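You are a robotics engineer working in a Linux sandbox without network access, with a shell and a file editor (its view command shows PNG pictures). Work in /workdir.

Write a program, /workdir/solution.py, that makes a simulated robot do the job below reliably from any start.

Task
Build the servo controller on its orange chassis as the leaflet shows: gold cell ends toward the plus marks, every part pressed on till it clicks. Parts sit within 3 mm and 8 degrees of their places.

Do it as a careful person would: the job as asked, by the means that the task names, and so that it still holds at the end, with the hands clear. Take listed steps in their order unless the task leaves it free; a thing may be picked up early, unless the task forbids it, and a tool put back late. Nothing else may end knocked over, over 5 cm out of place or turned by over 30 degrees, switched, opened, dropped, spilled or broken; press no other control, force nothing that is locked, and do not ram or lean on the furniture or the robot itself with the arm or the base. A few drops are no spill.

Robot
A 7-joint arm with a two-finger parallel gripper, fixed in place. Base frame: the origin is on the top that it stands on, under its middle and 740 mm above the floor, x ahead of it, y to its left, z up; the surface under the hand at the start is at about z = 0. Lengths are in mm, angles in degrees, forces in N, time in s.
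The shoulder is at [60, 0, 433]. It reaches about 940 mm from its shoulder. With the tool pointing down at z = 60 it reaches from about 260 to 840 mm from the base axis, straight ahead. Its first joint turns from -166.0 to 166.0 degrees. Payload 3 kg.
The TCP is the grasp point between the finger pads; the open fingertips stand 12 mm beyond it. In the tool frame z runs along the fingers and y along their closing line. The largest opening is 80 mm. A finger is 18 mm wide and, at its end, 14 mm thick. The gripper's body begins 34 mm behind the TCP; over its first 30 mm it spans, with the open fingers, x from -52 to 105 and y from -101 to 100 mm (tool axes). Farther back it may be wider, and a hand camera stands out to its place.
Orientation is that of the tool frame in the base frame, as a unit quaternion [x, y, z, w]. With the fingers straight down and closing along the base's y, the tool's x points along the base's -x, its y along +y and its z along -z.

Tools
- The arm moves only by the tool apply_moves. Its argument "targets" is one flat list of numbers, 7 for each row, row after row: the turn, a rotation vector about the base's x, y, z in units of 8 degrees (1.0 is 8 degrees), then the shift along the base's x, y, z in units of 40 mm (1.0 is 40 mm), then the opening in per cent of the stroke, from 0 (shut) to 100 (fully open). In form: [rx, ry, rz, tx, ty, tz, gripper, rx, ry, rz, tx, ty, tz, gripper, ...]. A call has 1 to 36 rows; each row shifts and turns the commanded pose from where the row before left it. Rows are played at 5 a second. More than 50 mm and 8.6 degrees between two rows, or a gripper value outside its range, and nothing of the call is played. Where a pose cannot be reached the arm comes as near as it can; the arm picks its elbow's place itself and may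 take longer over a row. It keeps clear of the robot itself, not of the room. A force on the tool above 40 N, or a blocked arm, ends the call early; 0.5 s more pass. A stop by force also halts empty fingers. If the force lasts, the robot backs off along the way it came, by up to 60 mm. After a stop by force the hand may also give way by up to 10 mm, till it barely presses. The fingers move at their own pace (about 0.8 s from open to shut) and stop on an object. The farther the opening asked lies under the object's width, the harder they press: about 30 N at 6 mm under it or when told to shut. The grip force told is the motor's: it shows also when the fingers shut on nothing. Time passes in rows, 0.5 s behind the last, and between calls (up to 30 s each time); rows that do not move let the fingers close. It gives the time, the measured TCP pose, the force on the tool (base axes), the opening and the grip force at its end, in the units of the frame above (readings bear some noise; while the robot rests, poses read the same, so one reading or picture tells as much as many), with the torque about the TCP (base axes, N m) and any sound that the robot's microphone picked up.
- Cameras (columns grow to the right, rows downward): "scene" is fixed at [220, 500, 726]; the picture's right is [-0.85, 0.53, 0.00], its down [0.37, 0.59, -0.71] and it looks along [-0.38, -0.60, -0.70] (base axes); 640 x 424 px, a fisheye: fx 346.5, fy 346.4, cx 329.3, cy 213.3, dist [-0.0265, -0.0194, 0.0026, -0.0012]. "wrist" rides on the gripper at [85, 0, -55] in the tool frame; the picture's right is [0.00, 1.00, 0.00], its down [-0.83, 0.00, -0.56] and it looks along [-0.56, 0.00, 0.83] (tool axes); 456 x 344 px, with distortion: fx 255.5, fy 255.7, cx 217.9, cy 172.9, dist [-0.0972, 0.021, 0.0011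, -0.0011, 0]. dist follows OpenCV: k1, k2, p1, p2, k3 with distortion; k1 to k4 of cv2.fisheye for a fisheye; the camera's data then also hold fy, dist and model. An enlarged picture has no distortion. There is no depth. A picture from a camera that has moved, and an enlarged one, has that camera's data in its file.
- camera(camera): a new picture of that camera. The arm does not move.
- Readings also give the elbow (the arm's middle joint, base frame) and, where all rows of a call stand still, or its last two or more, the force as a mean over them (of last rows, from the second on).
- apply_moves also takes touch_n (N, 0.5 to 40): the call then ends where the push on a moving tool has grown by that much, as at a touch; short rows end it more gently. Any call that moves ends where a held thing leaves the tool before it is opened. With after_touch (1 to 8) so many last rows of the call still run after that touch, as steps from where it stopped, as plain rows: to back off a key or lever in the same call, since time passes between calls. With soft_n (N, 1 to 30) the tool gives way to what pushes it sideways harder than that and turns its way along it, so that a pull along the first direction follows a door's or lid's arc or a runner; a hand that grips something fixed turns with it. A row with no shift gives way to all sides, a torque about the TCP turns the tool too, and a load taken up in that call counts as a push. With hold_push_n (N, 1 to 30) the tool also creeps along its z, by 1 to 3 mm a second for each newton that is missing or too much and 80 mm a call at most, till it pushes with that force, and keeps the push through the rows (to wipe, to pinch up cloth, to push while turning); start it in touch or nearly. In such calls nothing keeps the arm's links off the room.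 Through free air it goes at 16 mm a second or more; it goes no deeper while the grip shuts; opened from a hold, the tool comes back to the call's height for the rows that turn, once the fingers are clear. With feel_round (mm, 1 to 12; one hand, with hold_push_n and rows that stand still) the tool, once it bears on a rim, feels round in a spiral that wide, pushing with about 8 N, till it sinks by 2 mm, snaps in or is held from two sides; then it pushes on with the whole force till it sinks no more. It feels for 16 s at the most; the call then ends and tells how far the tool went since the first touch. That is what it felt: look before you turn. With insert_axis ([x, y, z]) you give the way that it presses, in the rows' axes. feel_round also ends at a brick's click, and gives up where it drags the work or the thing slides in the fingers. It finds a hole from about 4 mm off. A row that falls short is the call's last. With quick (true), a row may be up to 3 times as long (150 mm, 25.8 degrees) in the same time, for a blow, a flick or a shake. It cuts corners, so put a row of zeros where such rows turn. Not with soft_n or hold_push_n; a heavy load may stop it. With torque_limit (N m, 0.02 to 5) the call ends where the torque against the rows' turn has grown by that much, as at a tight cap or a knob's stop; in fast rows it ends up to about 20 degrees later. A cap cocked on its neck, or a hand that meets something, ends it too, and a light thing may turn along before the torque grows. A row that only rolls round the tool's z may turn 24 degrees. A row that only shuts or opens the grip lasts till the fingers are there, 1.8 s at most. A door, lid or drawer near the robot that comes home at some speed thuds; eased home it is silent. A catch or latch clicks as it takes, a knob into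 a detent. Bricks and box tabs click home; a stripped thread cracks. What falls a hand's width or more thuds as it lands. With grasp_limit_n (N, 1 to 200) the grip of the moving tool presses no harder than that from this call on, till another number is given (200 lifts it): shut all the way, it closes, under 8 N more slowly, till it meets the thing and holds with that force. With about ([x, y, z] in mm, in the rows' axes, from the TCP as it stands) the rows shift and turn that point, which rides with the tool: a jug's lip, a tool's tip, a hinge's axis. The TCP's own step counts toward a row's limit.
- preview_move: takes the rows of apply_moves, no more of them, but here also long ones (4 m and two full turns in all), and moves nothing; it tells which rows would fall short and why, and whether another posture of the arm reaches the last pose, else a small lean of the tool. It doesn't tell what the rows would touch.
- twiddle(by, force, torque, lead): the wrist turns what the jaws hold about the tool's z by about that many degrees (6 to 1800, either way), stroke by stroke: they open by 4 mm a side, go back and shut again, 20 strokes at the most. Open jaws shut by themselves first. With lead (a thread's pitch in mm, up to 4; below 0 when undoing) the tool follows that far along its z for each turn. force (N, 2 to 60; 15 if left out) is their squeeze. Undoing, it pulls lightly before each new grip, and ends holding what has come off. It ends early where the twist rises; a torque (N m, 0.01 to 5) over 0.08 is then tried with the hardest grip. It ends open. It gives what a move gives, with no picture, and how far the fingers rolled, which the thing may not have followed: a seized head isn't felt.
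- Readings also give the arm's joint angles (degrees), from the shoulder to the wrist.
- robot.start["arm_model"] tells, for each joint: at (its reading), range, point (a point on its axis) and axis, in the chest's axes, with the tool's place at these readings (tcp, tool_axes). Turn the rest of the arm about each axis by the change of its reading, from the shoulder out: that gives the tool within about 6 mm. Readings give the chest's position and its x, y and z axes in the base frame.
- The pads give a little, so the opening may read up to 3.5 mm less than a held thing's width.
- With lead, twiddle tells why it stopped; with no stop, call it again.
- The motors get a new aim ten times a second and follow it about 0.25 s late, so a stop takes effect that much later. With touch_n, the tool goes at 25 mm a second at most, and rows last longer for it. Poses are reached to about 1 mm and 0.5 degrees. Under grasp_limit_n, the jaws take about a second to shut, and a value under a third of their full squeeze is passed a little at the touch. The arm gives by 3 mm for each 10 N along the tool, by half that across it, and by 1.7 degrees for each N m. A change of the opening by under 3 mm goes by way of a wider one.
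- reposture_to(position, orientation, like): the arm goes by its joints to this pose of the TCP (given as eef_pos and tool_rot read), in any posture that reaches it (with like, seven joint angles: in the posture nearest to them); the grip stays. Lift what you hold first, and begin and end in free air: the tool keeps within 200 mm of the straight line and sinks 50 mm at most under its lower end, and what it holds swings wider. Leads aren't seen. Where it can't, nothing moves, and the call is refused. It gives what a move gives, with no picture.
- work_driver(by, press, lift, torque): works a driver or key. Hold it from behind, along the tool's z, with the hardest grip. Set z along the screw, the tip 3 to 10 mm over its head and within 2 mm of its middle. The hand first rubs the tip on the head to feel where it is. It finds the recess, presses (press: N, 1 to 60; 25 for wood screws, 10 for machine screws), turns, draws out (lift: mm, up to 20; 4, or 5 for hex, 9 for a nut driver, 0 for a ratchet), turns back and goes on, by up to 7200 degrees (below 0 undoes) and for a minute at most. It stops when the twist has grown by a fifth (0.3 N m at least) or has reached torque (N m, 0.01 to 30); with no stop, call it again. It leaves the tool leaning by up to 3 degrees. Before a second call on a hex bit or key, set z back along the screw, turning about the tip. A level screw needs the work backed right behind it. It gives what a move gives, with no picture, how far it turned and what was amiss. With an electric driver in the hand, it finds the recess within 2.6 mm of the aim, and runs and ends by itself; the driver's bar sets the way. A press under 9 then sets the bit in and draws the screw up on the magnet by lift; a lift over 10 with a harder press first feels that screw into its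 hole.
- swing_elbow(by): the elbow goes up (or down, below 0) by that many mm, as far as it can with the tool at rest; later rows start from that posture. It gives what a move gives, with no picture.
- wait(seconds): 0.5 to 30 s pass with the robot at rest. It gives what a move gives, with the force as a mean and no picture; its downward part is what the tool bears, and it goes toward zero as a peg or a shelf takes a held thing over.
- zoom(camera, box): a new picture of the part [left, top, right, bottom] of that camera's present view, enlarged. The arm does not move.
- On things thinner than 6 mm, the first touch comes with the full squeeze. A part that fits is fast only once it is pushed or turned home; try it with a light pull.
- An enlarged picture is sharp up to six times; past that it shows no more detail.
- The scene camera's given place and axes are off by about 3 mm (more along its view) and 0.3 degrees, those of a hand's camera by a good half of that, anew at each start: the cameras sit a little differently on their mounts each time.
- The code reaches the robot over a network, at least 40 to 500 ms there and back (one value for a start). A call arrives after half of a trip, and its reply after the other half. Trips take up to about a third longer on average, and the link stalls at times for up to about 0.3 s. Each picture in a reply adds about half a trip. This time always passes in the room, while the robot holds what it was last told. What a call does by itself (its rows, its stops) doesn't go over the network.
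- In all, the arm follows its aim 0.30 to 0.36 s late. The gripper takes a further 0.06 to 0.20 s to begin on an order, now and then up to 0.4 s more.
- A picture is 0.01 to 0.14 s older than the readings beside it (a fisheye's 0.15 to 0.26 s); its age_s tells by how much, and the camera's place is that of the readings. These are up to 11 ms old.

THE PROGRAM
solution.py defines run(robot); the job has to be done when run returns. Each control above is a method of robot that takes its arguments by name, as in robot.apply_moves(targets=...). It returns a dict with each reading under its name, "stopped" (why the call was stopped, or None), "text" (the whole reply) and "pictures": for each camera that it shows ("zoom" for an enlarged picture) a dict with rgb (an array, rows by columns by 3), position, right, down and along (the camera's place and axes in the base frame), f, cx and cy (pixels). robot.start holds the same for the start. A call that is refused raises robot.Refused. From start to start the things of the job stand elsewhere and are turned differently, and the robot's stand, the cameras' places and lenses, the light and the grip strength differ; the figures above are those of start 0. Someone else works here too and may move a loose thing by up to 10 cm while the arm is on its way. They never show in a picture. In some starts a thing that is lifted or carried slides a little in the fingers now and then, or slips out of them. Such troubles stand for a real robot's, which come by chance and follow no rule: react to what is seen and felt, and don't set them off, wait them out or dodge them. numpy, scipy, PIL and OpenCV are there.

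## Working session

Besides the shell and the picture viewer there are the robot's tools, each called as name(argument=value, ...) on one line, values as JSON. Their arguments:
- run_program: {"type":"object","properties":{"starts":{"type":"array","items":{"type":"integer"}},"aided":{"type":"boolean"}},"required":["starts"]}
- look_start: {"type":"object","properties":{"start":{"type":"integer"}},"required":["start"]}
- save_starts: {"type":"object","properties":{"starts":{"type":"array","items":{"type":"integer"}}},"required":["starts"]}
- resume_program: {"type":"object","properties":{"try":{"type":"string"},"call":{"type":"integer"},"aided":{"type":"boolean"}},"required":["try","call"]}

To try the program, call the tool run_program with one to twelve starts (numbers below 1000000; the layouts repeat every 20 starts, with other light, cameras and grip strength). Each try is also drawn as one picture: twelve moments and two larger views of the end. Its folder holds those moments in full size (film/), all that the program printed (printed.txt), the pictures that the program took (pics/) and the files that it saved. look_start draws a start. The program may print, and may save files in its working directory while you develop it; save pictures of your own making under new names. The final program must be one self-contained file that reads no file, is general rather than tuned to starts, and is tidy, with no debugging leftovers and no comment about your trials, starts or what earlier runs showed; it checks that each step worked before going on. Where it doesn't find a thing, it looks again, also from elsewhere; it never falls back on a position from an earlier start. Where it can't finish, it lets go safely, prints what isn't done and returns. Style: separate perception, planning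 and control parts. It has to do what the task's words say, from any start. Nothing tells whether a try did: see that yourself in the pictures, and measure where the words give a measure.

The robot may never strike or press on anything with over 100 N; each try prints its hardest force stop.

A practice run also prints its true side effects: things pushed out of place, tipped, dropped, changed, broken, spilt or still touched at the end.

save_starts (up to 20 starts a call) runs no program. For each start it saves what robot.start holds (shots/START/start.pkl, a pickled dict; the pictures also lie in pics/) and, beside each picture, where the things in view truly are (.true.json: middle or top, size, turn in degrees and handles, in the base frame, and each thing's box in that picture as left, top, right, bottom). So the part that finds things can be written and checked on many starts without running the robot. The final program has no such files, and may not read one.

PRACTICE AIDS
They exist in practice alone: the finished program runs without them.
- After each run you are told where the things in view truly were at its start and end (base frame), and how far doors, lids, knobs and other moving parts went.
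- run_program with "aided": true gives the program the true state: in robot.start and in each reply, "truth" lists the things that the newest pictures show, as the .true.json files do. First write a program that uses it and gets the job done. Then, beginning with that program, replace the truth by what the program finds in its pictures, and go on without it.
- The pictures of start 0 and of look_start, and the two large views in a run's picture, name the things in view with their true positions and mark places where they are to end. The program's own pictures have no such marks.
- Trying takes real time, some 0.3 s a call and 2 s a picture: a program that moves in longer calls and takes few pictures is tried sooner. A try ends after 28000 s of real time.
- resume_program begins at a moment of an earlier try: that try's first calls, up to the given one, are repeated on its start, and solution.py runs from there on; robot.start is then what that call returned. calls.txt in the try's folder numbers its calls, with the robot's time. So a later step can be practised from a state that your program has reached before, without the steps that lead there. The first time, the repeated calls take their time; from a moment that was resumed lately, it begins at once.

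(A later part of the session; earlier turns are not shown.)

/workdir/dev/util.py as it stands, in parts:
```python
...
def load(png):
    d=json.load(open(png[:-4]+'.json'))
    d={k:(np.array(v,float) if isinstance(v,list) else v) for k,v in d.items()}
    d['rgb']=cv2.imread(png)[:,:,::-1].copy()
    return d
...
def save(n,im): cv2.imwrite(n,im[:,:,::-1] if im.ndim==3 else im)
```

```bash
cd /workdir; cat $(ls -d runs/*/ | tail -1)printed.txt | head -32
```

```text
rep [260.   0. 200.] [ -97.8  -14.6   83.5  165.3 -137.5  -21.7  -55. ] -> [-97.1, -15.3, 82.0, 166.1, -135.0, -21.9, -58.3] [259.6, 0.2, 199.7] None 4.5
t: 5.8
eef_pos: [259.6, 0.2, 199.7]
tool_rot: [1.0, 0.001, 0.002, -0.001]
wrist_force: [-0.3, 0.9, -0.9]
ft_torque: [0.0, -0.01, 0.03]
gripper_width: 79.8
grasp_force: 0.1
joint angles: [-97.1, -15.3, 82.0, 166.1, -135.0, -21.9, -58.3]
elbow: [148.1, 57.1, 739.6]
chest position: [-0.2, -0.0, 432.9]
chest axes: [[1.0, 0.0, 0.0], [0.0, 1.0, 0.0], [0.0, 0.0, 1.0]]
rep [238.   0. 120.] [ -45.6   16.3   20.2  169.1 -129.     7.2  -77. ] -> [-44.1, 16.4, 19.1, 168.8, -130.1, 6.7, -75.4] [238.1, 0.3, 119.9] None 2.7
  go [238, 0, 60] [238.4, 0.1, 60.4] [-47.9, 34.1, 21.2, 162.0, -140.4, 18.3, -68.2] None
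  pv [-5, 0, 0] would fall short: row 7, 8, 9, 10, 11, 12, 13, 14, 15, 16, 17, 18, 19, 20 (row 7: the arm would meet the robot's body; short by 5.0 mm and 0.0 degrees; no clear posture reaches the last pose from here)
  pv [0, 0, -5] every row is in reach
[-47.9, 34.1, 21.2, 162.0, -140.4, 18.3, -68.2]
  go [238, -100, 60] [237.6, -100.6, 60.0] [-53.2, 32.2, 8.3, 155.2, -148.9, 8.2, -77.0] None
  go [238, 100, 60] [238.0, 99.4, 60.3] [-37.9, 39.6, 33.9, 162.5, -127.7, 26.5, -59.8] None
  pv [-5, 0, 0] would fall short: row 12, 13, 14, 15, 16, 17, 18, 19, 20 (row 12: the arm would meet the robot's body; short by 4.0 mm and 0.0 degrees; no clear posture reaches the last pose from here)
  go [238, 0, 120] [238.1, 0.6, 120.5] [-47.2, 16.4, 21.5, 169.3, -128.6, 7.4, -77.7] None
  pv [-5, 0, 0] would fall short: row 6, 7, 8, 9, 10, 11, 12, 13, 14, 15, 16, 17, 18, 19, 20 (row 6: the arm would meet the robot's body; short by 5.0 mm and 0.0 degrees; no clear posture reaches the last pose from here)
rep [294.   0. 120.] [ -31.2   16.8    9.5  164.3 -109.1    2.9   -3. ] -> [-31.1, 16.8, 9.4, 164.5, -108.3, 3.0, -3.7] [293.8, 0.3, 119.9] None 2.8
  go [294, 0, 60] [293.9, 0.1, 59.8] [-39.1, 33.5, 17.6, 155.5, -127.9, 12.4, 14.1] None
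  pv [-5, 0, 0] would fall short: row 7, 8, 9, 10, 11, 12, 13, 14, 15, 16, 17, 18, 19, 20 (row 7: the arm would meet the robot's body; short by 5.0 mm and 0.0 degrees; no clear posture reaches the last pose from here)
rep [294.   0. 120.] [ -31.2   16.8    9.5  164.3 -109.1    2.9 -183. ] -> [-26.9, 16.8, 5.5, 164.1, -109.4, 1.7, -182.2] [293.7, -0.3, 120.1] None 5.6
  go [294, 0, 60] [294.3, 0.9, 59.9] [-37.6, 33.4, 16.6, 155.2, -128.5, 11.7, -164.4] None
  pv [-5, 0, 0] would fall short: row 9, 10, 11, 12, 13, 14, 15, 16, 17, 18, 19, 20 (row 9: the arm would meet the robot's body; short by 5.0 mm and 0.0 degrees; no clear posture reaches the last pose from here)
refused [294.   0. 120.] [ 32.5  21.8 -45.8 173.8 -59.5 -18.   47. ] it found no way there; nothing moved
rep [340.   0. 120.] [ -0.3  14.5   0.7 172.8   1.4  -7.3  -1. ] -> [0.5, 14.4, -1.6, 172.7, -3.7, -7.0, 2.7] [340.2, -0.0, 120.2] None 4.9
```

```bash
mkdir -p /workdir/src && cd /workdir/src && cat > a_geometry.py <<'E'
import itertools
from dataclasses import dataclass, field

import cv2
import numpy as np
from scipy.ndimage import map_coordinates
from scipy.sparse.csgraph import dijkstra
from scipy.spatial.transform import Rotation

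inv = np.linalg.inv
norm = np.linalg.norm


class Trouble(Exception):
    """A step did not work; the text says why."""


# ======================================================================================
# Geometry. Lengths are in mm, angles in degrees, poses are 4 x 4 matrices.
# ======================================================================================

def pose(p=(0, 0, 0), yaw=0.0, pitch=0.0, roll=0.0):
    T = np.eye(4)
    T[:3, :3] = Rotation.from_euler('ZYX', [yaw, pitch, roll], degrees=True).as_matrix()
    T[:3, 3] = p
    return T


def twist(step):
    """The pose made of a shift (step[:3]) and a rotation vector (step[3:])."""
    T = pose(step[:3])
    T[:3, :3] = Rotation.from_rotvec(step[3:], degrees=True).as_matrix()
    return T


def downward(p, yaw=0.0, pitch=0.0, roll=0.0):
    """A tool pose that points down; at yaw 0 it closes along y, with the camera toward -x."""
    return pose(p, yaw, 180 + pitch, roll)


def shifted(T, x=0.0, y=0.0, z=0.0):
    return pose((x, y, z)) @ T


def carry(T, points):
    return np.asarray(points, float) @ T[:3, :3].T + T[:3, 3]


def heading(T):
    return float(np.degrees(np.arctan2(T[1, 0], T[0, 0])))


def turn_between(A, B):
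    """The rotation vector, in base axes, that turns A into B."""
    return Rotation.from_matrix(B[:3, :3] @ A[:3, :3].T).as_rotvec(degrees=True)


def apart(A, B):
    return norm(A[:3, 3] - B[:3, 3])


def unit(v):
    return v / np.maximum(norm(v, axis=-1, keepdims=True), 1e-9)


def dot(a, b):
    return (a * b).sum(-1)


class Boxes:
    """A set of oriented boxes: frames (n, 4, 4) and half sizes (n, 3)."""

    def __init__(self, frames=(), halves=()):
        self.frames = np.array(frames, float).reshape(-1, 4, 4)
        self.halves = np.array(halves, float).reshape(-1, 3)

    @classmethod
    def spanning(cls, *spans):
        """Boxes along the axes, each given as (x0, x1, y0, y1, z0, z1)."""
        spans = np.array(spans, float).reshape(-1, 3, 2)
        return cls([pose(middle) for middle in spans.mean(2)], abs(np.diff(spans))[..., 0] / 2)

    def __add__(self, other):
        return Boxes([*self.frames, *other.frames], [*self.halves, *other.halves])

    def at(self, T):
        return Boxes(T @ self.frames, self.halves)

    def distance(self, points):
        """From points (..., 3) to the nearest box."""
        local = np.einsum('...bi,bij->...bj', points[..., None, :] - self.frames[:, :3, 3], self.frames[:, :3, :3])
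        out = abs(local) - self.halves
        return (norm(np.maximum(out, 0), axis=-1) + np.minimum(out.max(-1), 0)).min(-1, initial=1e4)

    def gap(self, poses, other, cap=60.0):
        """For each pose of these boxes, their gap to the other boxes, by separating axes."""
        frames = np.reshape(poses, (-1, 1, 4, 4)) @ self.frames
        offsets = other.frames[:, :3, 3] - frames[:, :, None, :3, 3]
        out = abs(np.einsum('nabi,bij->nabj', offsets, other.frames[:, :3, :3])) - other.halves
        n, a, b = np.nonzero(norm(np.maximum(out, 0), axis=-1) < norm(self.halves, axis=1)[:, None] + cap)
        mine, theirs = frames[n, a, :3, :3], other.frames[b, :3, :3]
        rows, other_rows = mine.transpose(0, 2, 1), theirs.transpose(0, 2, 1)
        crossed = np.cross(rows[:, :, None], other_rows[:, None]).reshape(-1, 9, 3)
        axes = np.concatenate([rows, other_rows, unit(crossed)], 1)
        apartness = (abs(dot(axes, offsets[n, a, b, None])) - dot(abs(axes @ mine), self.halves[a, None])
                     - dot(abs(axes @ theirs), other.halves[b, None]))
        apartness[norm(axes, axis=-1) < 0.5] = -1e4
        gaps = np.full(len(frames), cap)
        np.minimum.at(gaps, n, apartness.max(1, initial=-1e4))
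        return gaps
E
cat > d_arm.py <<'E'


# ======================================================================================
# Planning: the arm's kinematics and its clearance
# ======================================================================================

SHOULDER = np.array([60.0, 0.0, 433.0])
LIMITS = np.array([[-164, 164], [-99, 99], [-164, 164], [6, 174], [-164, 164], [-33, 179], [-209, 119]], float)
JOINT_SIGN = np.array([1, 1, 1, -1, 1, -1, 1])
JOINT_ZERO = np.array([0, 0, 0, 0, 0, 180, 45])
JOINT_WEIGHT = np.array([1.0, 1.0, 0.7, 1.0, 0.8, 0.8, 0.45])
UPPER_ARM, FOREARM, ELBOW_OFFSET, WRIST_OFFSET = 316.0, 384.0, 82.5, 88.0
LINKS = [(0, 0, 0), (0, 0, -90), (0, UPPER_ARM, 90), (ELBOW_OFFSET, 0, 90), (-ELBOW_OFFSET, FOREARM, -90),
         (0, 0, 90), (WRIST_OFFSET, 0, 90)]
FLANGE_TO_TOOL = pose((0, 0, 207), 135)
TOOL_TO_CAMERA = pose((85, 0, -55), 0, -34.4) @ pose(yaw=90)

# Balls that cover the links, as (link, x, y, z, radius); the first ones make up the trunk.
TRUNK_BALLS = [(0, 0, 0, -290, 74), (0, 0, 0, -230, 62), (0, 0, 0, -170, 57), (0, 0, -20, -110, 58),
               (0, 0, -50, -55, 60), (0, 0, -72, 0, 60), (0, 0, 0, 0, 58), (1, 0, 0, 72, 60),
               (1, 0, -55, 50, 60), (1, 0, -110, 20, 58)]
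ELBOW_BALLS = [(1, 0, -170, 0, 57), (2, 0, 0, -100, 57), (2, 40, 25, -45, 57), (2, 82, 55, 0, 57),
               (3, 0, 0, 55, 57), (3, -40, 45, 25, 57), (3, -82, 100, 0, 57), (4, 0, 0, -230, 57),
               (4, 0, 35, -185, 45), (4, 0, 75, -140, 35)]
WRIST_BALLS = [(4, 0, 85, -95, 32), (4, 0, 88, -50, 38), (4, 0, 85, 0, 52), (5, 0, 0, 10, 54), (5, 45, 5, 5, 46),
               (5, 88, 35, 0, 49), (5, 88, -10, 0, 46), (6, 0, 0, 75, 47), (6, 45, 45, 82, 34)]
BALLS = np.array(TRUNK_BALLS + ELBOW_BALLS + WRIST_BALLS, float)
TRUNK, OUTER, WRIST = slice(len(TRUNK_BALLS)), slice(len(TRUNK_BALLS), None), slice(-len(WRIST_BALLS), None)
PEDESTAL = Boxes.spanning((-230, 147, -132, 252, 69, 100), (-230, 115, -75, 75, 0, 70), (-100, 70, -100, 100, 100, 200),
                          (-200, -90, 130, 240, 100, 1400))
BENCH = Boxes.spanning((-2000, 2000, -2000, 2000, -100, 0))
HAND_BODY = Boxes.spanning((-23, 23, -102, 102, -62, -34), (-31, 31, -102, 102, -112, -62), (-53, -28, -18, 18, -82, -44),
                           (76, 112, -18, 18, -84, -48), (28, 85, -8, 8, -98, -66))
FINGERTIP = 12.0


def fingers(opening, shut_to=None):
    """The room that the fingers take, at one opening or on their way between two."""
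    outer, inner = opening / 2, (opening if shut_to is None else shut_to) / 2
    return Boxes.spanning(*[span for s in (1, -1) for span in (
        (-9, 9, s * inner, s * (outer + 14), -9, FINGERTIP), (-11, 11, s * (inner + 8), s * (outer + 26), -34, -9))])


def link_frames(q):
    """The frames of the seven links and of the tool, (n, 8, 4, 4), for joint readings (n, 7)."""
    angles = np.radians(np.atleast_2d(q) * JOINT_SIGN + JOINT_ZERO)
    T, frames = pose(SHOULDER), []
    for (a, d, tilt), c, s in zip(LINKS, np.cos(angles).T, np.sin(angles).T):
        turn = np.tile(np.eye(4), (len(angles), 1, 1))
        turn[:, 0, 0], turn[:, 0, 1], turn[:, 1, 0], turn[:, 1, 1], turn[:, 2, 3] = c, -s, s, c, d
        T = T @ pose((a, 0, 0), roll=tilt) @ turn
        frames.append(T)
    return np.stack(frames + [T @ FLANGE_TO_TOOL], 1)


def postures_for(T, step=3.0):
    """The joint readings within the limits that put the tool at T, sampled along the last joint."""
    flange = T @ inv(FLANGE_TO_TOOL)
    t7 = np.radians(np.arange(*LIMITS[6], step) + JOINT_ZERO[6])
    x6, y6 = np.outer(np.cos(t7), flange[:3, 0]) - np.outer(np.sin(t7), flange[:3, 1]), -flange[:3, 2]
    y5 = np.cross(y6, x6)
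    v = flange[:3, 3] - WRIST_OFFSET * x6 - SHOULDER
    k_cos, k_sin = FOREARM * UPPER_ARM - ELBOW_OFFSET ** 2, ELBOW_OFFSET * (FOREARM + UPPER_ARM)
    stretch = (dot(v, v) - UPPER_ARM ** 2 - FOREARM ** 2 - 2 * ELBOW_OFFSET ** 2) / (2 * np.hypot(k_cos, k_sin))
    found = []
    with np.errstate(invalid='ignore'):
        t4 = -np.arccos(stretch) - np.arctan2(k_sin, k_cos)
        c4, s4 = np.cos(t4)[:, None], np.sin(t4)[:, None]
        across = UPPER_ARM * s4 + ELBOW_OFFSET * (c4 - 1)
        along = UPPER_ARM * c4 - ELBOW_OFFSET * s4 + FOREARM
        for wrist, side in itertools.product((1, -1), repeat=2):
            t6 = np.arctan2(dot(v, x6), v @ y6) + wrist * np.arccos(along[:, 0] / np.hypot(dot(v, x6), v @ y6))
            c6, s6 = np.cos(t6)[:, None], np.sin(t6)[:, None]
            z5, x5 = s6 * x6 + c6 * y6, c6 * x6 - s6 * y6
            x4 = (v - along * z5) / across
            t5 = np.arctan2(-dot(x4, y5), dot(x4, x5))
            x3, z3 = c4 * x4 - s4 * z5, s4 * x4 + c4 * z5
            t1, t2 = np.arctan2(side * z3[:, 1], side * z3[:, 0]), side * np.arccos(z3[:, 2])
            x2 = np.c_[np.cos(t1) * np.cos(t2), np.sin(t1) * np.cos(t2), -np.sin(t2)]
            t3 = np.arctan2(x3[:, 1] * np.cos(t1) - x3[:, 0] * np.sin(t1), dot(x3, x2))
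            found.append((np.degrees(np.c_[t1, t2, t3, t4, t5, t6, t7]) - JOINT_ZERO) * JOINT_SIGN)
        q = (np.concatenate(found) - LIMITS.mean(1) + 180) % 360 - 180 + LIMITS.mean(1)
        return q[limit_margin(q) > 0]


def limit_margin(q):
    return np.minimum(q - LIMITS[:, 0], LIMITS[:, 1] - q).min(-1)


def joint_distance(a, b):
    return norm((a - b) * JOINT_WEIGHT, axis=-1)


def comfort(q, hand, room):
    """How well each posture keeps the links clear: under 0 it is ruled out, 1 is ample."""
    frames = link_frames(q)
    on_link = frames[:, BALLS[:, 0].astype(int)]
    centres, radii = np.einsum('nbij,bj->nbi', on_link[..., :3, :3], BALLS[:, 1:4]) + on_link[..., :3, 3], BALLS[:, 4]
    wrist_to_trunk = norm(centres[:, WRIST, None] - centres[:, None, TRUNK], axis=-1) - radii[WRIST, None] - radii[TRUNK]
    trunk_in_tool = np.einsum('nbi,nij->nbj', centres[:, TRUNK] - frames[:, None, 7, :3, 3], frames[:, 7, :3, :3])
    to_itself = np.minimum(wrist_to_trunk.min((1, 2)), (hand.distance(trunk_in_tool) - radii[TRUNK]).min(1))
    to_room = ((room + PEDESTAL + BENCH).distance(centres[:, OUTER]) - radii[OUTER]).min(1)
    elbow_height = frames[:, 3, 2, 3] - SHOULDER[2]
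    return np.min([(limit_margin(q) - 1.5) / 12, (to_itself - 14) / 25, (to_room - 15) / 40,
                   (elbow_height + 60) / 150, np.ones(len(frames))], axis=0)


def stroke_postures(poses, hand, room):
    """Postures at the first pose from which the arm runs smoothly through the others, and their comfort."""
    first = q = postures_for(poses[0])
    if not len(q):
        return q, np.zeros(0)
    ease = comfort(q, hand, room)
    for T in poses[1:]:
        onward = postures_for(T)
        if not len(onward) or ease.max() <= 0:
            return first[:0], ease[:0]
        steps = norm(q[:, None] - onward, axis=-1)
        q = onward[steps.argmin(1)]
        ease = np.where(steps.min(1) < 30, np.minimum(ease, comfort(onward, hand, room)[steps.argmin(1)]), -1)
    return first[ease > 0], ease[ease > 0]


def way_is_clear(a, b, hand, room, margin):
    """Whether the straight way in joint space is clear; near its ends the hand may be as close as it is there."""
    q = np.linspace(a, b, int(abs(a - b).max() / 2.5) + 3)
    tools = link_frames(q)[:, 7]
    for things, wanted in ((room + BENCH, margin), (PEDESTAL, 16)):
        gaps = hand.gap(tools, things)
        if (gaps < min(wanted, gaps[0] - 2, gaps[-1] - 2)).any():
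            return False
    ease = comfort(q, hand, room)
    return bool((ease >= min(0, ease[0] - 0.05, ease[-1] - 0.05)).all())


def plan_way(start, goal, hand, room, margin=22.0):
    """Postures that lead from start to goal on clear straight ways in joint space, or None."""
    if way_is_clear(start, goal, hand, room, margin):
        return [goal]
    nodes = np.vstack([start, goal, waypoints(start, goal, hand, room, margin)])
    heights = link_frames(nodes)[:, 7, 2, 3]
    cost = joint_distance(nodes[:, None], nodes) + 25 + 0.1 * (heights[:, None] + heights)
    cost[0, 1] = 0
    checked = set()
    for _ in range(250):
        length, before = dijkstra(cost, indices=0, return_predecessors=True)
        if not np.isfinite(length[1]):
            break
        path = [1]
        while path[0] != 0:
            path.insert(0, int(before[path[0]]))
        for i, j in zip(path, path[1:]):
            if (i, j) not in checked and not way_is_clear(nodes[i], nodes[j], hand, room, margin):
                cost[i, j] = cost[j, i] = 0
                break
            checked.add((i, j))
        else:
            return list(nodes[path[1:]])
    return None


def waypoints(start, goal, hand, room, margin):
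    """Clear postures, tool down, above and between two postures."""
    random = np.random.default_rng(0)
    tools = link_frames(np.array([start, goal]))[:, 7]
    spots = tools[:, :3, 3] - [*SHOULDER[:2], 0]
    polar = np.c_[norm(spots[:, :2], axis=1), np.arctan2(spots[:, 1], spots[:, 0]), spots[:, 2]]
    nodes = []
    for share in np.tile([0, 0.25, 0.5, 0.75, 1], 18):
        radius, bearing, height = (1 - share) * polar[0] + share * polar[1]
        radius += random.uniform(0, 1) * (random.uniform(250, 420) - radius)
        between = (1 - share) * start + share * goal
        yaw = heading(link_frames(between)[0, 7]) + 180 + random.normal(0, 25)
        T = downward((SHOULDER[0] + radius * np.cos(bearing), radius * np.sin(bearing),
                      max(height, 110) + random.exponential(50)), yaw)
        q = postures_for(T, 9)
        if len(q) and hand.gap(T, room + BENCH + PEDESTAL)[0] > margin + 5:
            q = q[comfort(q, hand, room) > 0.15]
            nodes += [q[joint_distance(q, near).argmin()] for near in (between, start, goal) if len(q)]
    return np.unique(np.reshape(nodes, (-1, 7)), axis=0)
E
cat > ../dev/collect.py <<'E'

import json
def run(robot):
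    np.set_printoptions(suppress=True,precision=1,linewidth=150)
    S={'q':np.array(robot.start['joint angles']),'n':0}
    things={}
    def note(r):
        for t in r.get('truth') or []:
            if 'yaw' in t and 'size' in t: things[(t['name'],round(t['centre'][0]/8),round(t['centre'][1]/8))]=t
    note(robot.start)
    hand=HAND_BODY+fingers(80)
    def room():
        B=Boxes()
        for t in things.values():
            T=pose(t['centre'],t['yaw'])
            if 'leaflet' in t['name']:
                T[2,3]=0
                B=B+(Boxes.spanning((-210,210,0,90,0,297)).at(pose((0,-97,0),roll=-27))+Boxes.spanning((-2000,2000,100,200,0,1500))).at(T)
            else: B=B+Boxes([T],[np.array(t['size'])/2])
        return B+Boxes.spanning((-500,1000,-900,900,0,42))
    def travel(options):
        best=None;R=room()
        for k,T in options:
            if hand.gap(T,R+PEDESTAL)[0]<16: continue
            q,e=stroke_postures([T],hand,R)
            if not len(q): continue
            c=joint_distance(q,S['q'])+100*(1-e)+k
            if best is None or c.min()<best[0]: best=(c.min(),q[c.argmin()])
        if best is None: print('no posture'); return False
        way=plan_way(S['q'],best[1],hand,R)
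        if way is None: print('no way'); return False
        for q in way:
            T=link_frames(q)[0,7]
            try: r=robot.reposture_to(position=T[:3,3].tolist(),orientation=Rotation.from_matrix(T[:3,:3]).as_quat().tolist(),like=q.tolist())
            except robot.Refused as e: print('REFUSED',S['q'],q,e); return False
            if r['stopped'] or abs(q-r['joint angles']).max()>8: print('DEV',r['stopped'],q,r['joint angles'])
            S['q']=np.array(r['joint angles'])
        return True
    def view(target,dist,yaw,pitch):
        T=downward((0,0,0),yaw,pitch);C=T@TOOL_TO_CAMERA
        return shifted(T,*(np.array(target)-C[:3,2]*dist-C[:3,3]))
    log=[]
    def shot(tag,P=None,half=30,c=None):
        if P is None: r=robot.camera(camera='wrist'); p=r['pictures']['wrist']
        else:
            d=np.array(P)-c['position'];z=d@c['along'];x,y=d@c['right']/z,d@c['down']/z;r2=x*x+y*y;s=1+c['dist'][0]*r2+c['dist'][1]*r2*r2
            u,v=c['cx']+c['f']*x*s,c['cy']+c['f']*y*s;h=max(half*c['f']/z,29)
            if not(h*1.33<u<456-h*1.33 and h<v<344-h): return None
            r=robot.zoom(camera='wrist',box=[u-h*1.33,v-h,u+h*1.33,v+h]);p=r['pictures']['zoom']
        note(r); n=f'd{len(log):03d}_{tag}'; log.append(n)
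        cv2.imwrite(n+'.png',p['rgb'][:,:,::-1]); json.dump({k:(v.tolist() if hasattr(v,'tolist') else v) for k,v in p.items() if k!='rgb'},open(n+'.json','w'))
        return p
    b0=np.degrees(np.arctan2(robot.start['eef_pos'][1],robot.start['eef_pos'][0]-60))
    done=set()
    fan=[0,-40,-80,40,80] if b0<0 else [0,40,80,-40,-80]
    for b in fan:
        a=np.radians(b)
        if not travel([(0,view((60+440*np.cos(a),440*np.sin(a),0),480,b,-24))]): continue
        c=shot('survey')
        for k,t in list(things.items()):
            bt=np.degrees(np.arctan2(t['centre'][1],t['centre'][0]-60))
            if k not in done and abs(np.clip(bt,-80,80)-b)<=20 and max(t['size'])<100:
                if shot('far',t['centre'],30,c) is not None: done.add(k)
    rng=np.random.default_rng(int(abs(b0)*100))
    mine=('main board','display module','driver module','relay','fuse','terminal block','buzzer','lithium cell','controller hood','knob')
    for t in sorted([t for t in things.values() if t['name'] in mine],key=lambda t:t['centre'][1]):
        big=max(t['size'])>100
        if travel([(abs(p+10)*3+rng.uniform(0,60),view(t['centre'],d,y,p)) for y in range(0,360,30) for p,d in ((0,260 if big else 160),(-25,260 if big else 200),(-55,260))]):
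            c=shot('wide'); shot('near',t['centre'],max(t['size'])*(.5 if big else .6)+8,c)
    json.dump(list(things.values()),open('things.json','w'))
E
cat a_geometry.py d_arm.py ../dev/collect.py > ../solution.py; python3 -c "
exec(open('../solution.py').read())
C=downward((0,0,0))@TOOL_TO_CAMERA; print(C.round(3))
import time;t=time.time()
h=HAND_BODY+fingers(80)
q,e=stroke_postures([downward((238,0,z),180) for z in (120,80,40)],h,Boxes());print(np.c_[q,e][::4].round(1),time.time()-t)
t=time.time();print(plan_way(np.array([32.9, -12.8, -54.5, 143.7, -14.8, 44.6, -10.3]),q[e.argmax()],h,Boxes()),time.time()-t)
"
```

```text
[[ -0.      0.825   0.565 -85.   ]
 [  1.      0.      0.      0.   ]
 [ -0.      0.565  -0.825  55.   ]
 [  0.      0.      0.      1.   ]]
[[-7.180e+01  1.970e+01  3.990e+01  1.722e+02 -1.207e+02  1.450e+01
  -9.200e+01  0.000e+00]
 [-5.020e+01  1.660e+01  2.370e+01  1.697e+02 -1.272e+02  8.300e+00
  -8.000e+01  2.000e-01]
 [-3.400e+01  1.600e+01  1.170e+01  1.675e+02 -1.346e+02  4.500e+00
  -6.800e+01  4.000e-01]
 [-2.290e+01  1.630e+01  4.700e+00  1.655e+02 -1.424e+02  2.200e+00
  -5.600e+01  6.000e-01]
 [-1.540e+01  1.680e+01  1.100e+00  1.638e+02 -1.503e+02  6.000e-01
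  -4.400e+01  6.000e-01]
 [ 1.080e+01  1.710e+01  3.000e-01  1.627e+02  1.571e+02 -2.000e-01
   3.400e+01  1.000e-01]
 [ 1.650e+01  1.670e+01 -1.500e+00  1.640e+02  1.490e+02  8.000e-01
   4.600e+01  6.000e-01]
 [ 2.450e+01  1.620e+01 -5.600e+00  1.658e+02  1.411e+02  2.500e+00
   5.800e+01  6.000e-01]
 [ 3.630e+01  1.610e+01 -1.340e+01  1.678e+02  1.333e+02  5.000e+00
   7.000e+01  4.000e-01]
 [ 5.350e+01  1.690e+01 -2.610e+01  1.701e+02  1.260e+02  9.100e+00
   8.200e+01  2.000e-01]
 [ 1.195e+02 -1.770e+01 -1.485e+02  1.710e+02 -1.238e+02  1.100e+01
  -8.600e+01  1.000e-01]
 [-1.359e+02 -1.630e+01  1.609e+02  1.689e+02  1.296e+02  6.800e+00
   7.600e+01  1.000e-01]
 [-1.158e+02 -1.820e+01  1.457e+02  1.714e+02  1.227e+02  1.210e+01
   8.800e+01  1.000e-01]] 0.0661618709564209
[array([ 16.47142634,  16.68916444,  -1.52118659, 164.0437228 ,
       149.0115162 ,   0.84841152,  46.        ])] 0.019472122192382812
```

run_program(starts=[0], aided=true)

```text
start 0: the program ran to its end; ended at 27 s after 27 calls; force stops 0; side effects: none; picture: runs/009_start0/film.png
truly, at the start (base frame, mm): main board middle [319.0, 287.0, 26.0], turned -163.0 degrees; display module middle [423.0, 185.0, 9.0], turned 52.0 degrees; driver module middle [398.0, 69.0, 11.0], turned -120.0 degrees; relay middle [172.0, 147.0, 11.0], turned -2.0 degrees; fuse middle [424.0, 128.0, 10.0], turned 91.0 degrees; terminal block middle [243.0, 151.0, 10.0], turned 152.0 degrees; lithium cell middle [397.0, 7.0, 9.0], turned -137.0 degrees; lithium cell middle [374.0, -137.0, 9.0], turned 117.0 degrees; controller hood middle [369.0, -402.0, 29.0], turned 153.0 degrees; servo controller leaflet middle [586.0, -50.0, 133.0], turned -90.0 degrees; cell rest middle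 [195.0, -230.0, 7.0], turned -90.0 degrees
truly, at the end (base frame, mm): main board middle [319.0, 287.0, 26.0], turned -163.0 degrees; display module middle [423.0, 185.0, 9.0], turned 52.0 degrees; driver module middle [398.0, 69.0, 11.0], turned -120.0 degrees; relay middle [172.0, 147.0, 11.0], turned -2.0 degrees; fuse middle [424.0, 128.0, 10.0], turned 91.0 degrees; terminal block middle [243.0, 151.0, 10.0], turned 152.0 degrees; buzzer middle [340.0, -200.0, 9.0], turned -177.0 degrees; lithium cell middle [374.0, -137.0, 9.0], turned 117.0 degrees; controller hood middle [369.0, -402.0, 29.0], turned 153.0 degrees; joint servo middle [282.0, 380.0, 16.0], turned 96.0 degrees; counterweight middle [365.0, 425.0, 7.0], turned -90.0 degrees; joint servo middle [278.0, 445.0, 16.0], turned -84.0 degrees; index pin middle [195.0, 435.0, 33.0], turned -90.0 degrees; thumb nut middle [200.0, 365.0, 7.0], turned -90.0 degrees; pin stand middle [195.0, 435.0, 11.0], turned -90.0 degrees; lower arm link middle [322.0, 590.0, 132.0], turned to 25.0 degrees (shut -20.0, open 40.0)
truly, parts that move: arm turret turns from -135 (shut) to 45 (open) degrees: -90 at the start, -90 to -90 on the way, -90 at the end; lower arm link turns from -20 (shut) to 40 (open) degrees: 25 at the start, 25 to 25 on the way, 25 at the end
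no posture
no posture
no posture
no posture
no posture
```

```bash
cd /workdir; D=$(ls -d runs/*/ | tail -1); cat ${D}printed.txt | head; ls $D | tr '\n' ' '
```

```text
no posture
no posture
no posture
no posture
no posture
calls.txt d000_wide.json d000_wide.png d001_near.json d001_near.png d002_wide.json d002_wide.png d003_near.json d003_near.png d004_wide.json d004_wide.png d005_near.json d005_near.png d006_wide.json d006_wide.png d007_near.json d007_near.png d008_wide.json d008_wide.png d009_near.json d009_near.png d010_wide.json d010_wide.png d011_near.json d011_near.png d012_wide.json d012_wide.png d013_near.json d013_near.png d014_wide.json d014_wide.png d015_near.json d015_near.png d016_wide.json d016_wide.png d017_near.json d017_near.png film film.png pics printed.txt solution.py things.json 
```

```bash
cd /workdir; sed -i 's/480,b,-24/480,b,24/; s/abs(p+10)/abs(p-10)/; s/(-25,260 if big else 200),(-55,260)/(25,260 if big else 200),(55,260)/' dev/collect.py; cat src/a_geometry.py src/d_arm.py dev/collect.py > solution.py
```

```text
(no output)
```

run_program(starts=[0,3], aided=true)

```text
start 0: the program ran to its end; ended at 60 s after 60 calls; force stops 0; side effects: none; picture: runs/010_start0/film.png
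truly, at the start (base frame, mm): main board middle [319.0, 287.0, 26.0], turned -163.0 degrees; display module middle [423.0, 185.0, 9.0], turned 52.0 degrees; driver module middle [398.0, 69.0, 11.0], turned -120.0 degrees; relay middle [172.0, 147.0, 11.0], turned -2.0 degrees; fuse middle [424.0, 128.0, 10.0], turned 91.0 degrees; terminal block middle [243.0, 151.0, 10.0], turned 152.0 degrees; lithium cell middle [397.0, 7.0, 9.0], turned -137.0 degrees; lithium cell middle [374.0, -137.0, 9.0], turned 117.0 degrees; controller hood middle [369.0, -402.0, 29.0], turned 153.0 degrees; servo controller leaflet middle [586.0, -50.0, 133.0], turned -90.0 degrees; cell rest middle [195.0, -230.0, 7.0], turned -90.0 degrees
truly, at the end (base frame, mm): main board middle [319.0, 287.0, 26.0], turned -163.0 degrees; display module middle [423.0, 185.0, 9.0], turned 52.0 degrees; driver module middle [398.0, 69.0, 11.0], turned -120.0 degrees; relay middle [172.0, 147.0, 11.0], turned -2.0 degrees; fuse middle [424.0, 128.0, 10.0], turned 91.0 degrees; terminal block middle [243.0, 151.0, 10.0], turned 152.0 degrees; lithium cell middle [397.0, 7.0, 9.0], turned -137.0 degrees; joint servo middle [282.0, 380.0, 16.0], turned 96.0 degrees; thumb nut middle [200.0, 365.0, 7.0], turned -90.0 degrees; counterweight middle [365.0, 425.0, 7.0], turned -90.0 degrees; joint servo middle [278.0, 445.0, 16.0], turned -84.0 degrees; index pin middle [195.0, 435.0, 33.0], turned -90.0 degrees; pin stand middle [195.0, 435.0, 11.0], turned -90.0 degrees; lower arm link middle [322.0, 590.0, 132.0], turned to 25.0 degrees (shut -20.0, open 40.0); forearm link middle [397.0, 590.0, 113.0], turned to 25.0 degrees (shut -30.0, open 45.0); arm turret middle [279.0, 591.0, 53.0], turned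 to -90.0 degrees (shut -135.0, open 45.0)
truly, parts that move: lower arm link turns from -20 (shut) to 40 (open) degrees: 25 at the start, 25 to 25 on the way, 25 at the end; forearm link turns from -30 (shut) to 45 (open) degrees: 25 at the start, 25 to 25 on the way, 25 at the end; arm turret turns from -135 (shut) to 45 (open) degrees: -90 at the start, -90 to -90 on the way, -90 at the end

start 3: the program ran to its end; ended at 67 s after 57 calls; force stops 0; side effects: none; picture: runs/010_start3/film.png
truly, at the start (base frame, mm): main board middle [395.0, -149.0, 26.0], turned 38.0 degrees; display module middle [273.0, 50.0, 9.0], turned -63.0 degrees; driver module middle [381.0, 1.0, 11.0], turned -71.0 degrees; relay middle [324.0, -93.0, 11.0], turned -143.0 degrees; terminal block middle [383.0, 60.0, 10.0], turned -40.0 degrees; buzzer middle [110.0, -335.0, 9.0], turned 100.0 degrees; lithium cell middle [170.0, -419.0, 9.0], turned -115.0 degrees; lithium cell middle [254.0, -264.0, 9.0], turned -129.0 degrees; controller hood middle [30.0, -521.0, 29.0], turned 9.0 degrees; knob middle [8.0, -350.0, 9.0], turned -146.0 degrees; servo controller leaflet middle [431.0, -406.0, 133.0], turned -136.0 degrees; joint servo middle [504.0, 105.0, 16.0], turned 51.0 degrees; counterweight middle [594.0, 78.0, 7.0], turned -135.0 degrees; thumb nut middle [435.0, 152.0, 7.0], turned -135.0 degrees
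truly, at the end (base frame, mm): main board middle [395.0, -149.0, 26.0], turned 38.0 degrees; display module middle [273.0, 50.0, 9.0], turned -63.0 degrees; driver module middle [381.0, 1.0, 11.0], turned -71.0 degrees; relay middle [324.0, -93.0, 11.0], turned -143.0 degrees; terminal block middle [383.0, 60.0, 10.0], turned -40.0 degrees; buzzer middle [110.0, -335.0, 9.0], turned 100.0 degrees; lithium cell middle [170.0, -419.0, 9.0], turned -115.0 degrees; lithium cell middle [254.0, -264.0, 9.0], turned -129.0 degrees; controller hood middle [30.0, -521.0, 29.0], turned 9.0 degrees; knob middle [8.0, -350.0, 9.0], turned -146.0 degrees; thumb nut middle [435.0, 152.0, 7.0], turned -135.0 degrees; joint servo middle [504.0, 105.0, 16.0], turned 51.0 degrees; index pin middle [481.0, 205.0, 33.0], turned -135.0 degrees; pin stand middle [481.0, 205.0, 11.0], turned -135.0 degrees; joint servo middle [546.0, 153.0, 16.0], turned -129.0 degrees; counterweight middle [594.0, 78.0, 7.0], turned -135.0 degrees
truly, parts that move: lower arm link turns from -20 (shut) to 40 (open) degrees: 25 at the start, 25 to 25 on the way, 25 at the end
no way
```

```bash
cd /workdir/dev; python3 - <<'E'
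from util import *
R=sorted(glob.glob('../runs/*/'))[-2:]
rows=[]
for r in R:
    S=[load(p)['rgb'] for p in sorted(glob.glob(r+'d*survey.png'))]
    rows.append(np.hstack([cv2.resize(s,(380,287),interpolation=cv2.INTER_AREA) for s in (S+S)[:5]]))
N=[cv2.resize(load(p)['rgb'],(380,287),interpolation=cv2.INTER_AREA) for r in R for p in sorted(glob.glob(r+'d*near.png'))]
N+=[N[0]*0]*10
rows+=[np.hstack(N[i*5:i*5+5]) for i in range(4)]
save('m.png',np.vstack(rows))
E
```

```text
(no output)
```

View /workdir/dev/m.png

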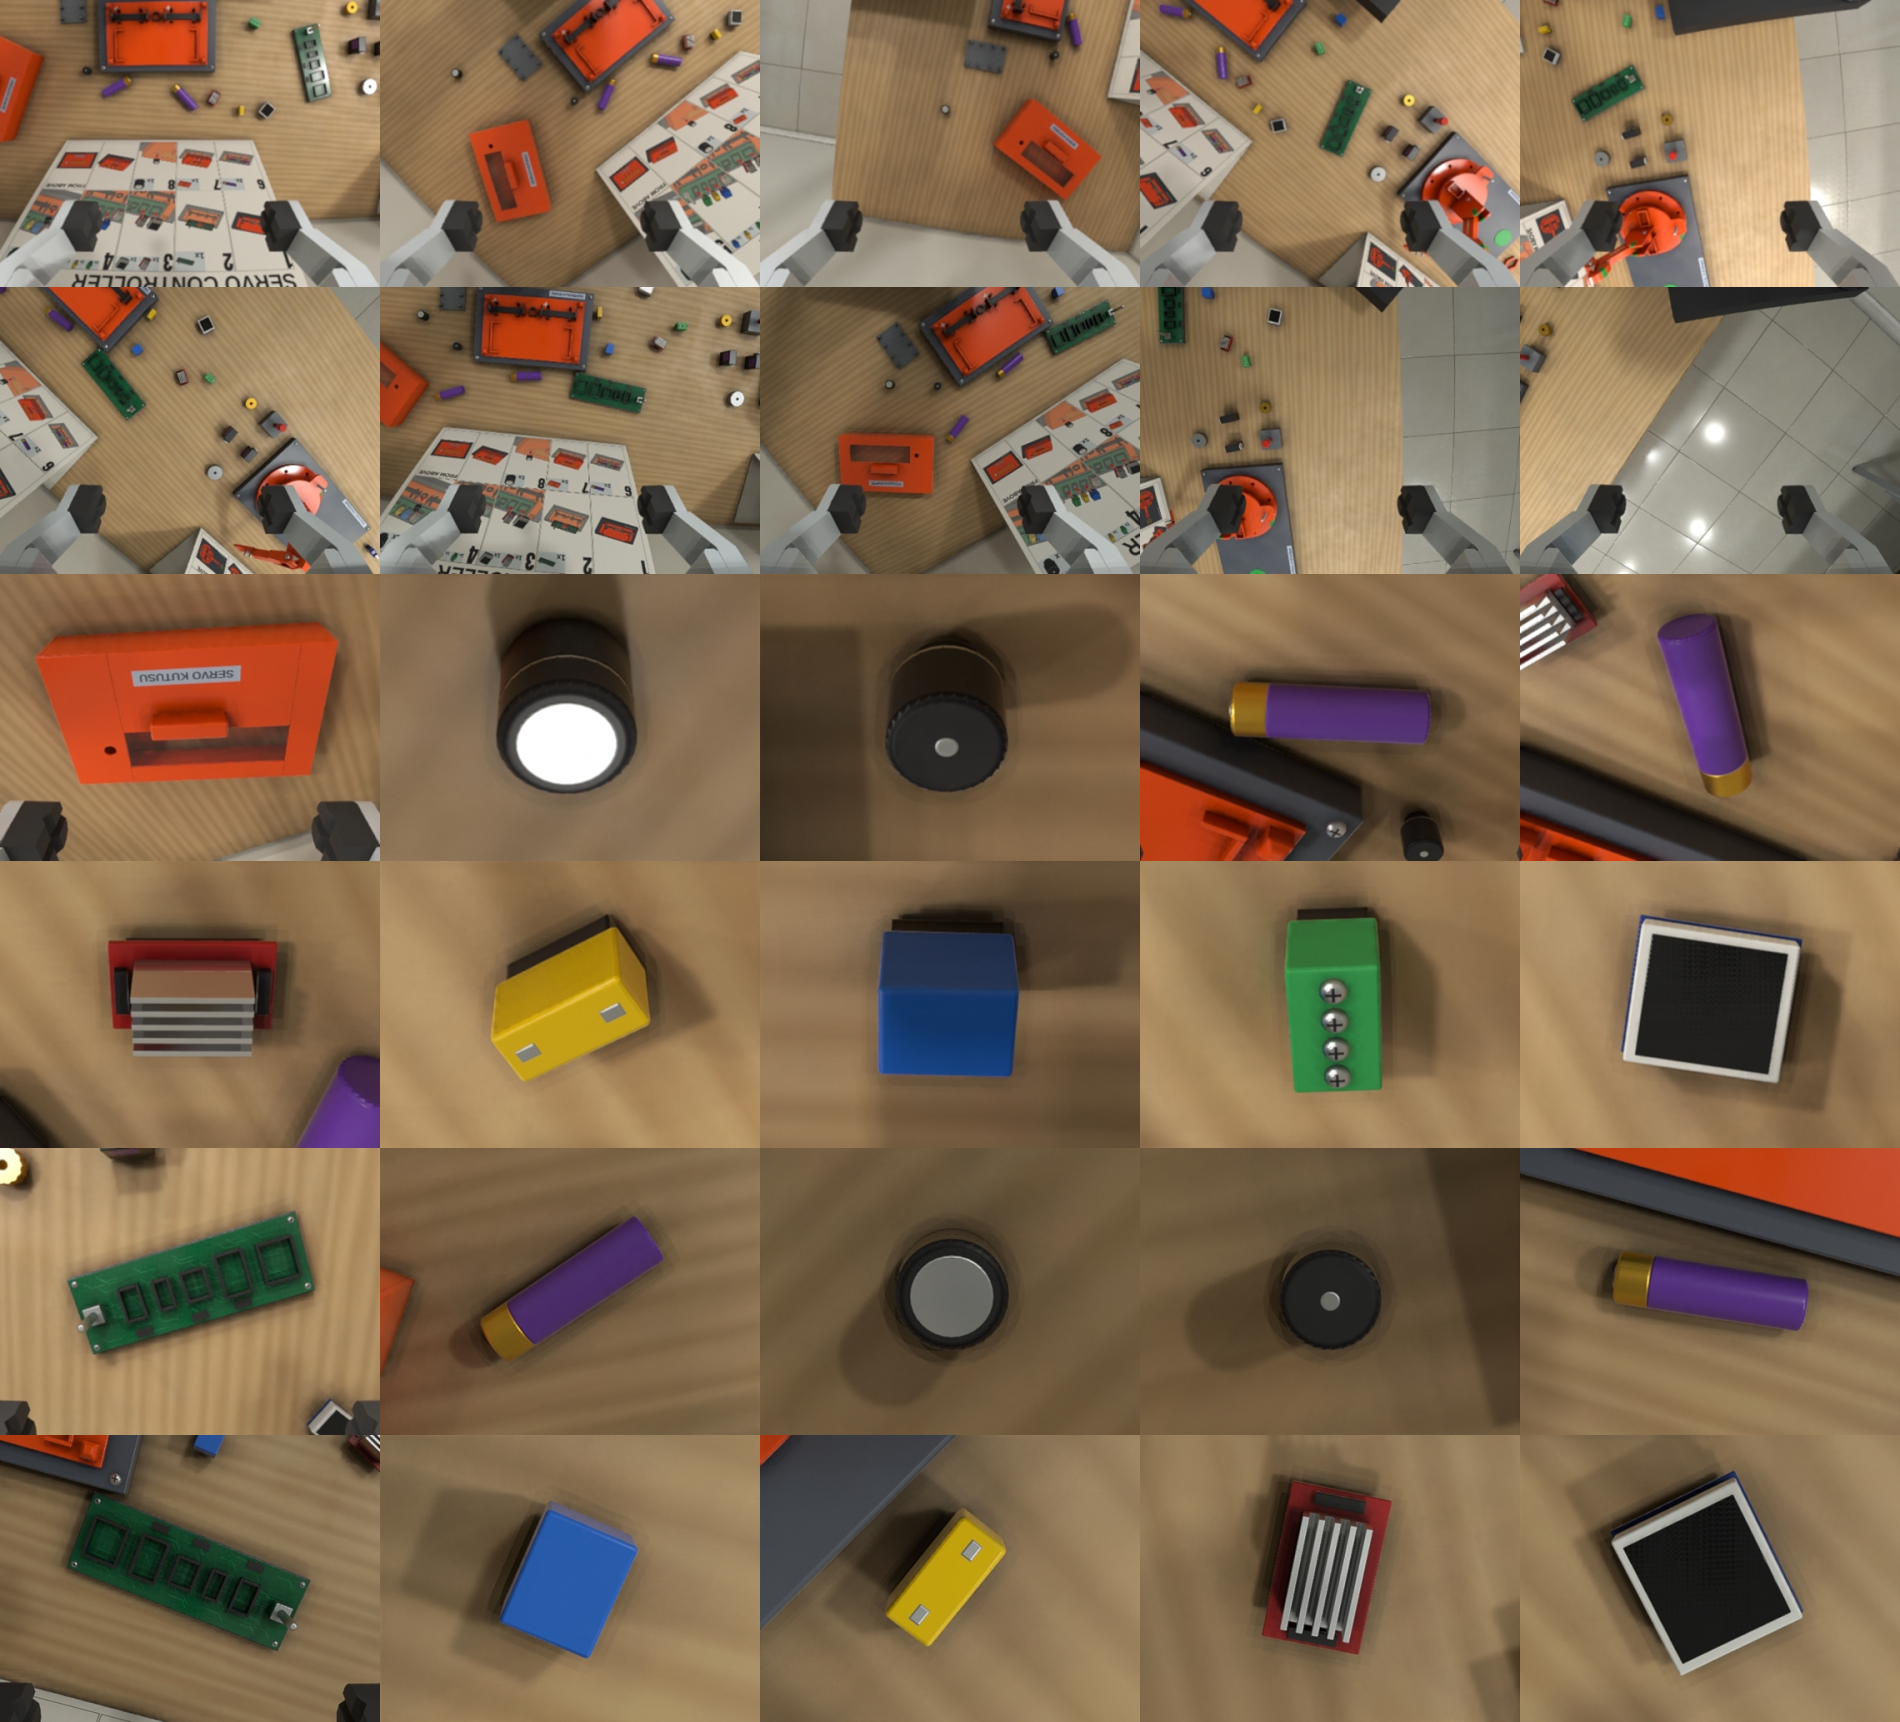

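```bash
cd /workdir; python3 - <<'E'
s=open('dev/collect.py').read()
s=s.replace("view((60+440*np.cos(a),440*np.sin(a),0),480,b,24)","view((60+340*np.cos(a),340*np.sin(a),0),500,b,30)")
s=s.replace("    for t in sorted([","""    if abs(robot.start['eef_pos'][0]-482.2)<1:
        for y,p in ((0,34),(90,25),(180,0),(270,25),(45,10)):
            if travel([(abs(k),view((270,-50,22),250,y+k,p)) for k in (0,15,-15,30,-30)]):
                c=shot('cal')
                for dy in (-60,60): shot('calz',(270,-50+dy,22),62,c)
        for t in sorted([t for t in things.values() if t['name'] in mine+('cell rest',)],key=lambda t:t['centre'][1]):
            big=max(t['size'])>100
            for y0,p0 in ((0,34),(0,-22),(90,-22)):
                if travel([(abs(k)*10,view(t['centre'],300 if big else 240,t['yaw']+y0+h+k,p0)) for h in (0,180) for k in (0,20,-20)]):
                    c=shot('wide')
                    if big:
                        for dx in (-50,50): shot('dim_'+t['name'].replace(' ','_'),carry(pose(t['centre'],t['yaw']),(dx,0,0)),60 if 'hood' in t['name'] else 42,c)
                    else: shot('dim_'+t['name'].replace(' ','_'),t['centre'],max(t['size'])*.55+4,c)
        json.dump(list(things.values()),open('things.json','w')); return
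    for t in sorted([""")
open('dev/collect.py','w').write(s)
E
cat src/a_geometry.py src/d_arm.py dev/collect.py > solution.py
```

```text
(no output)
```

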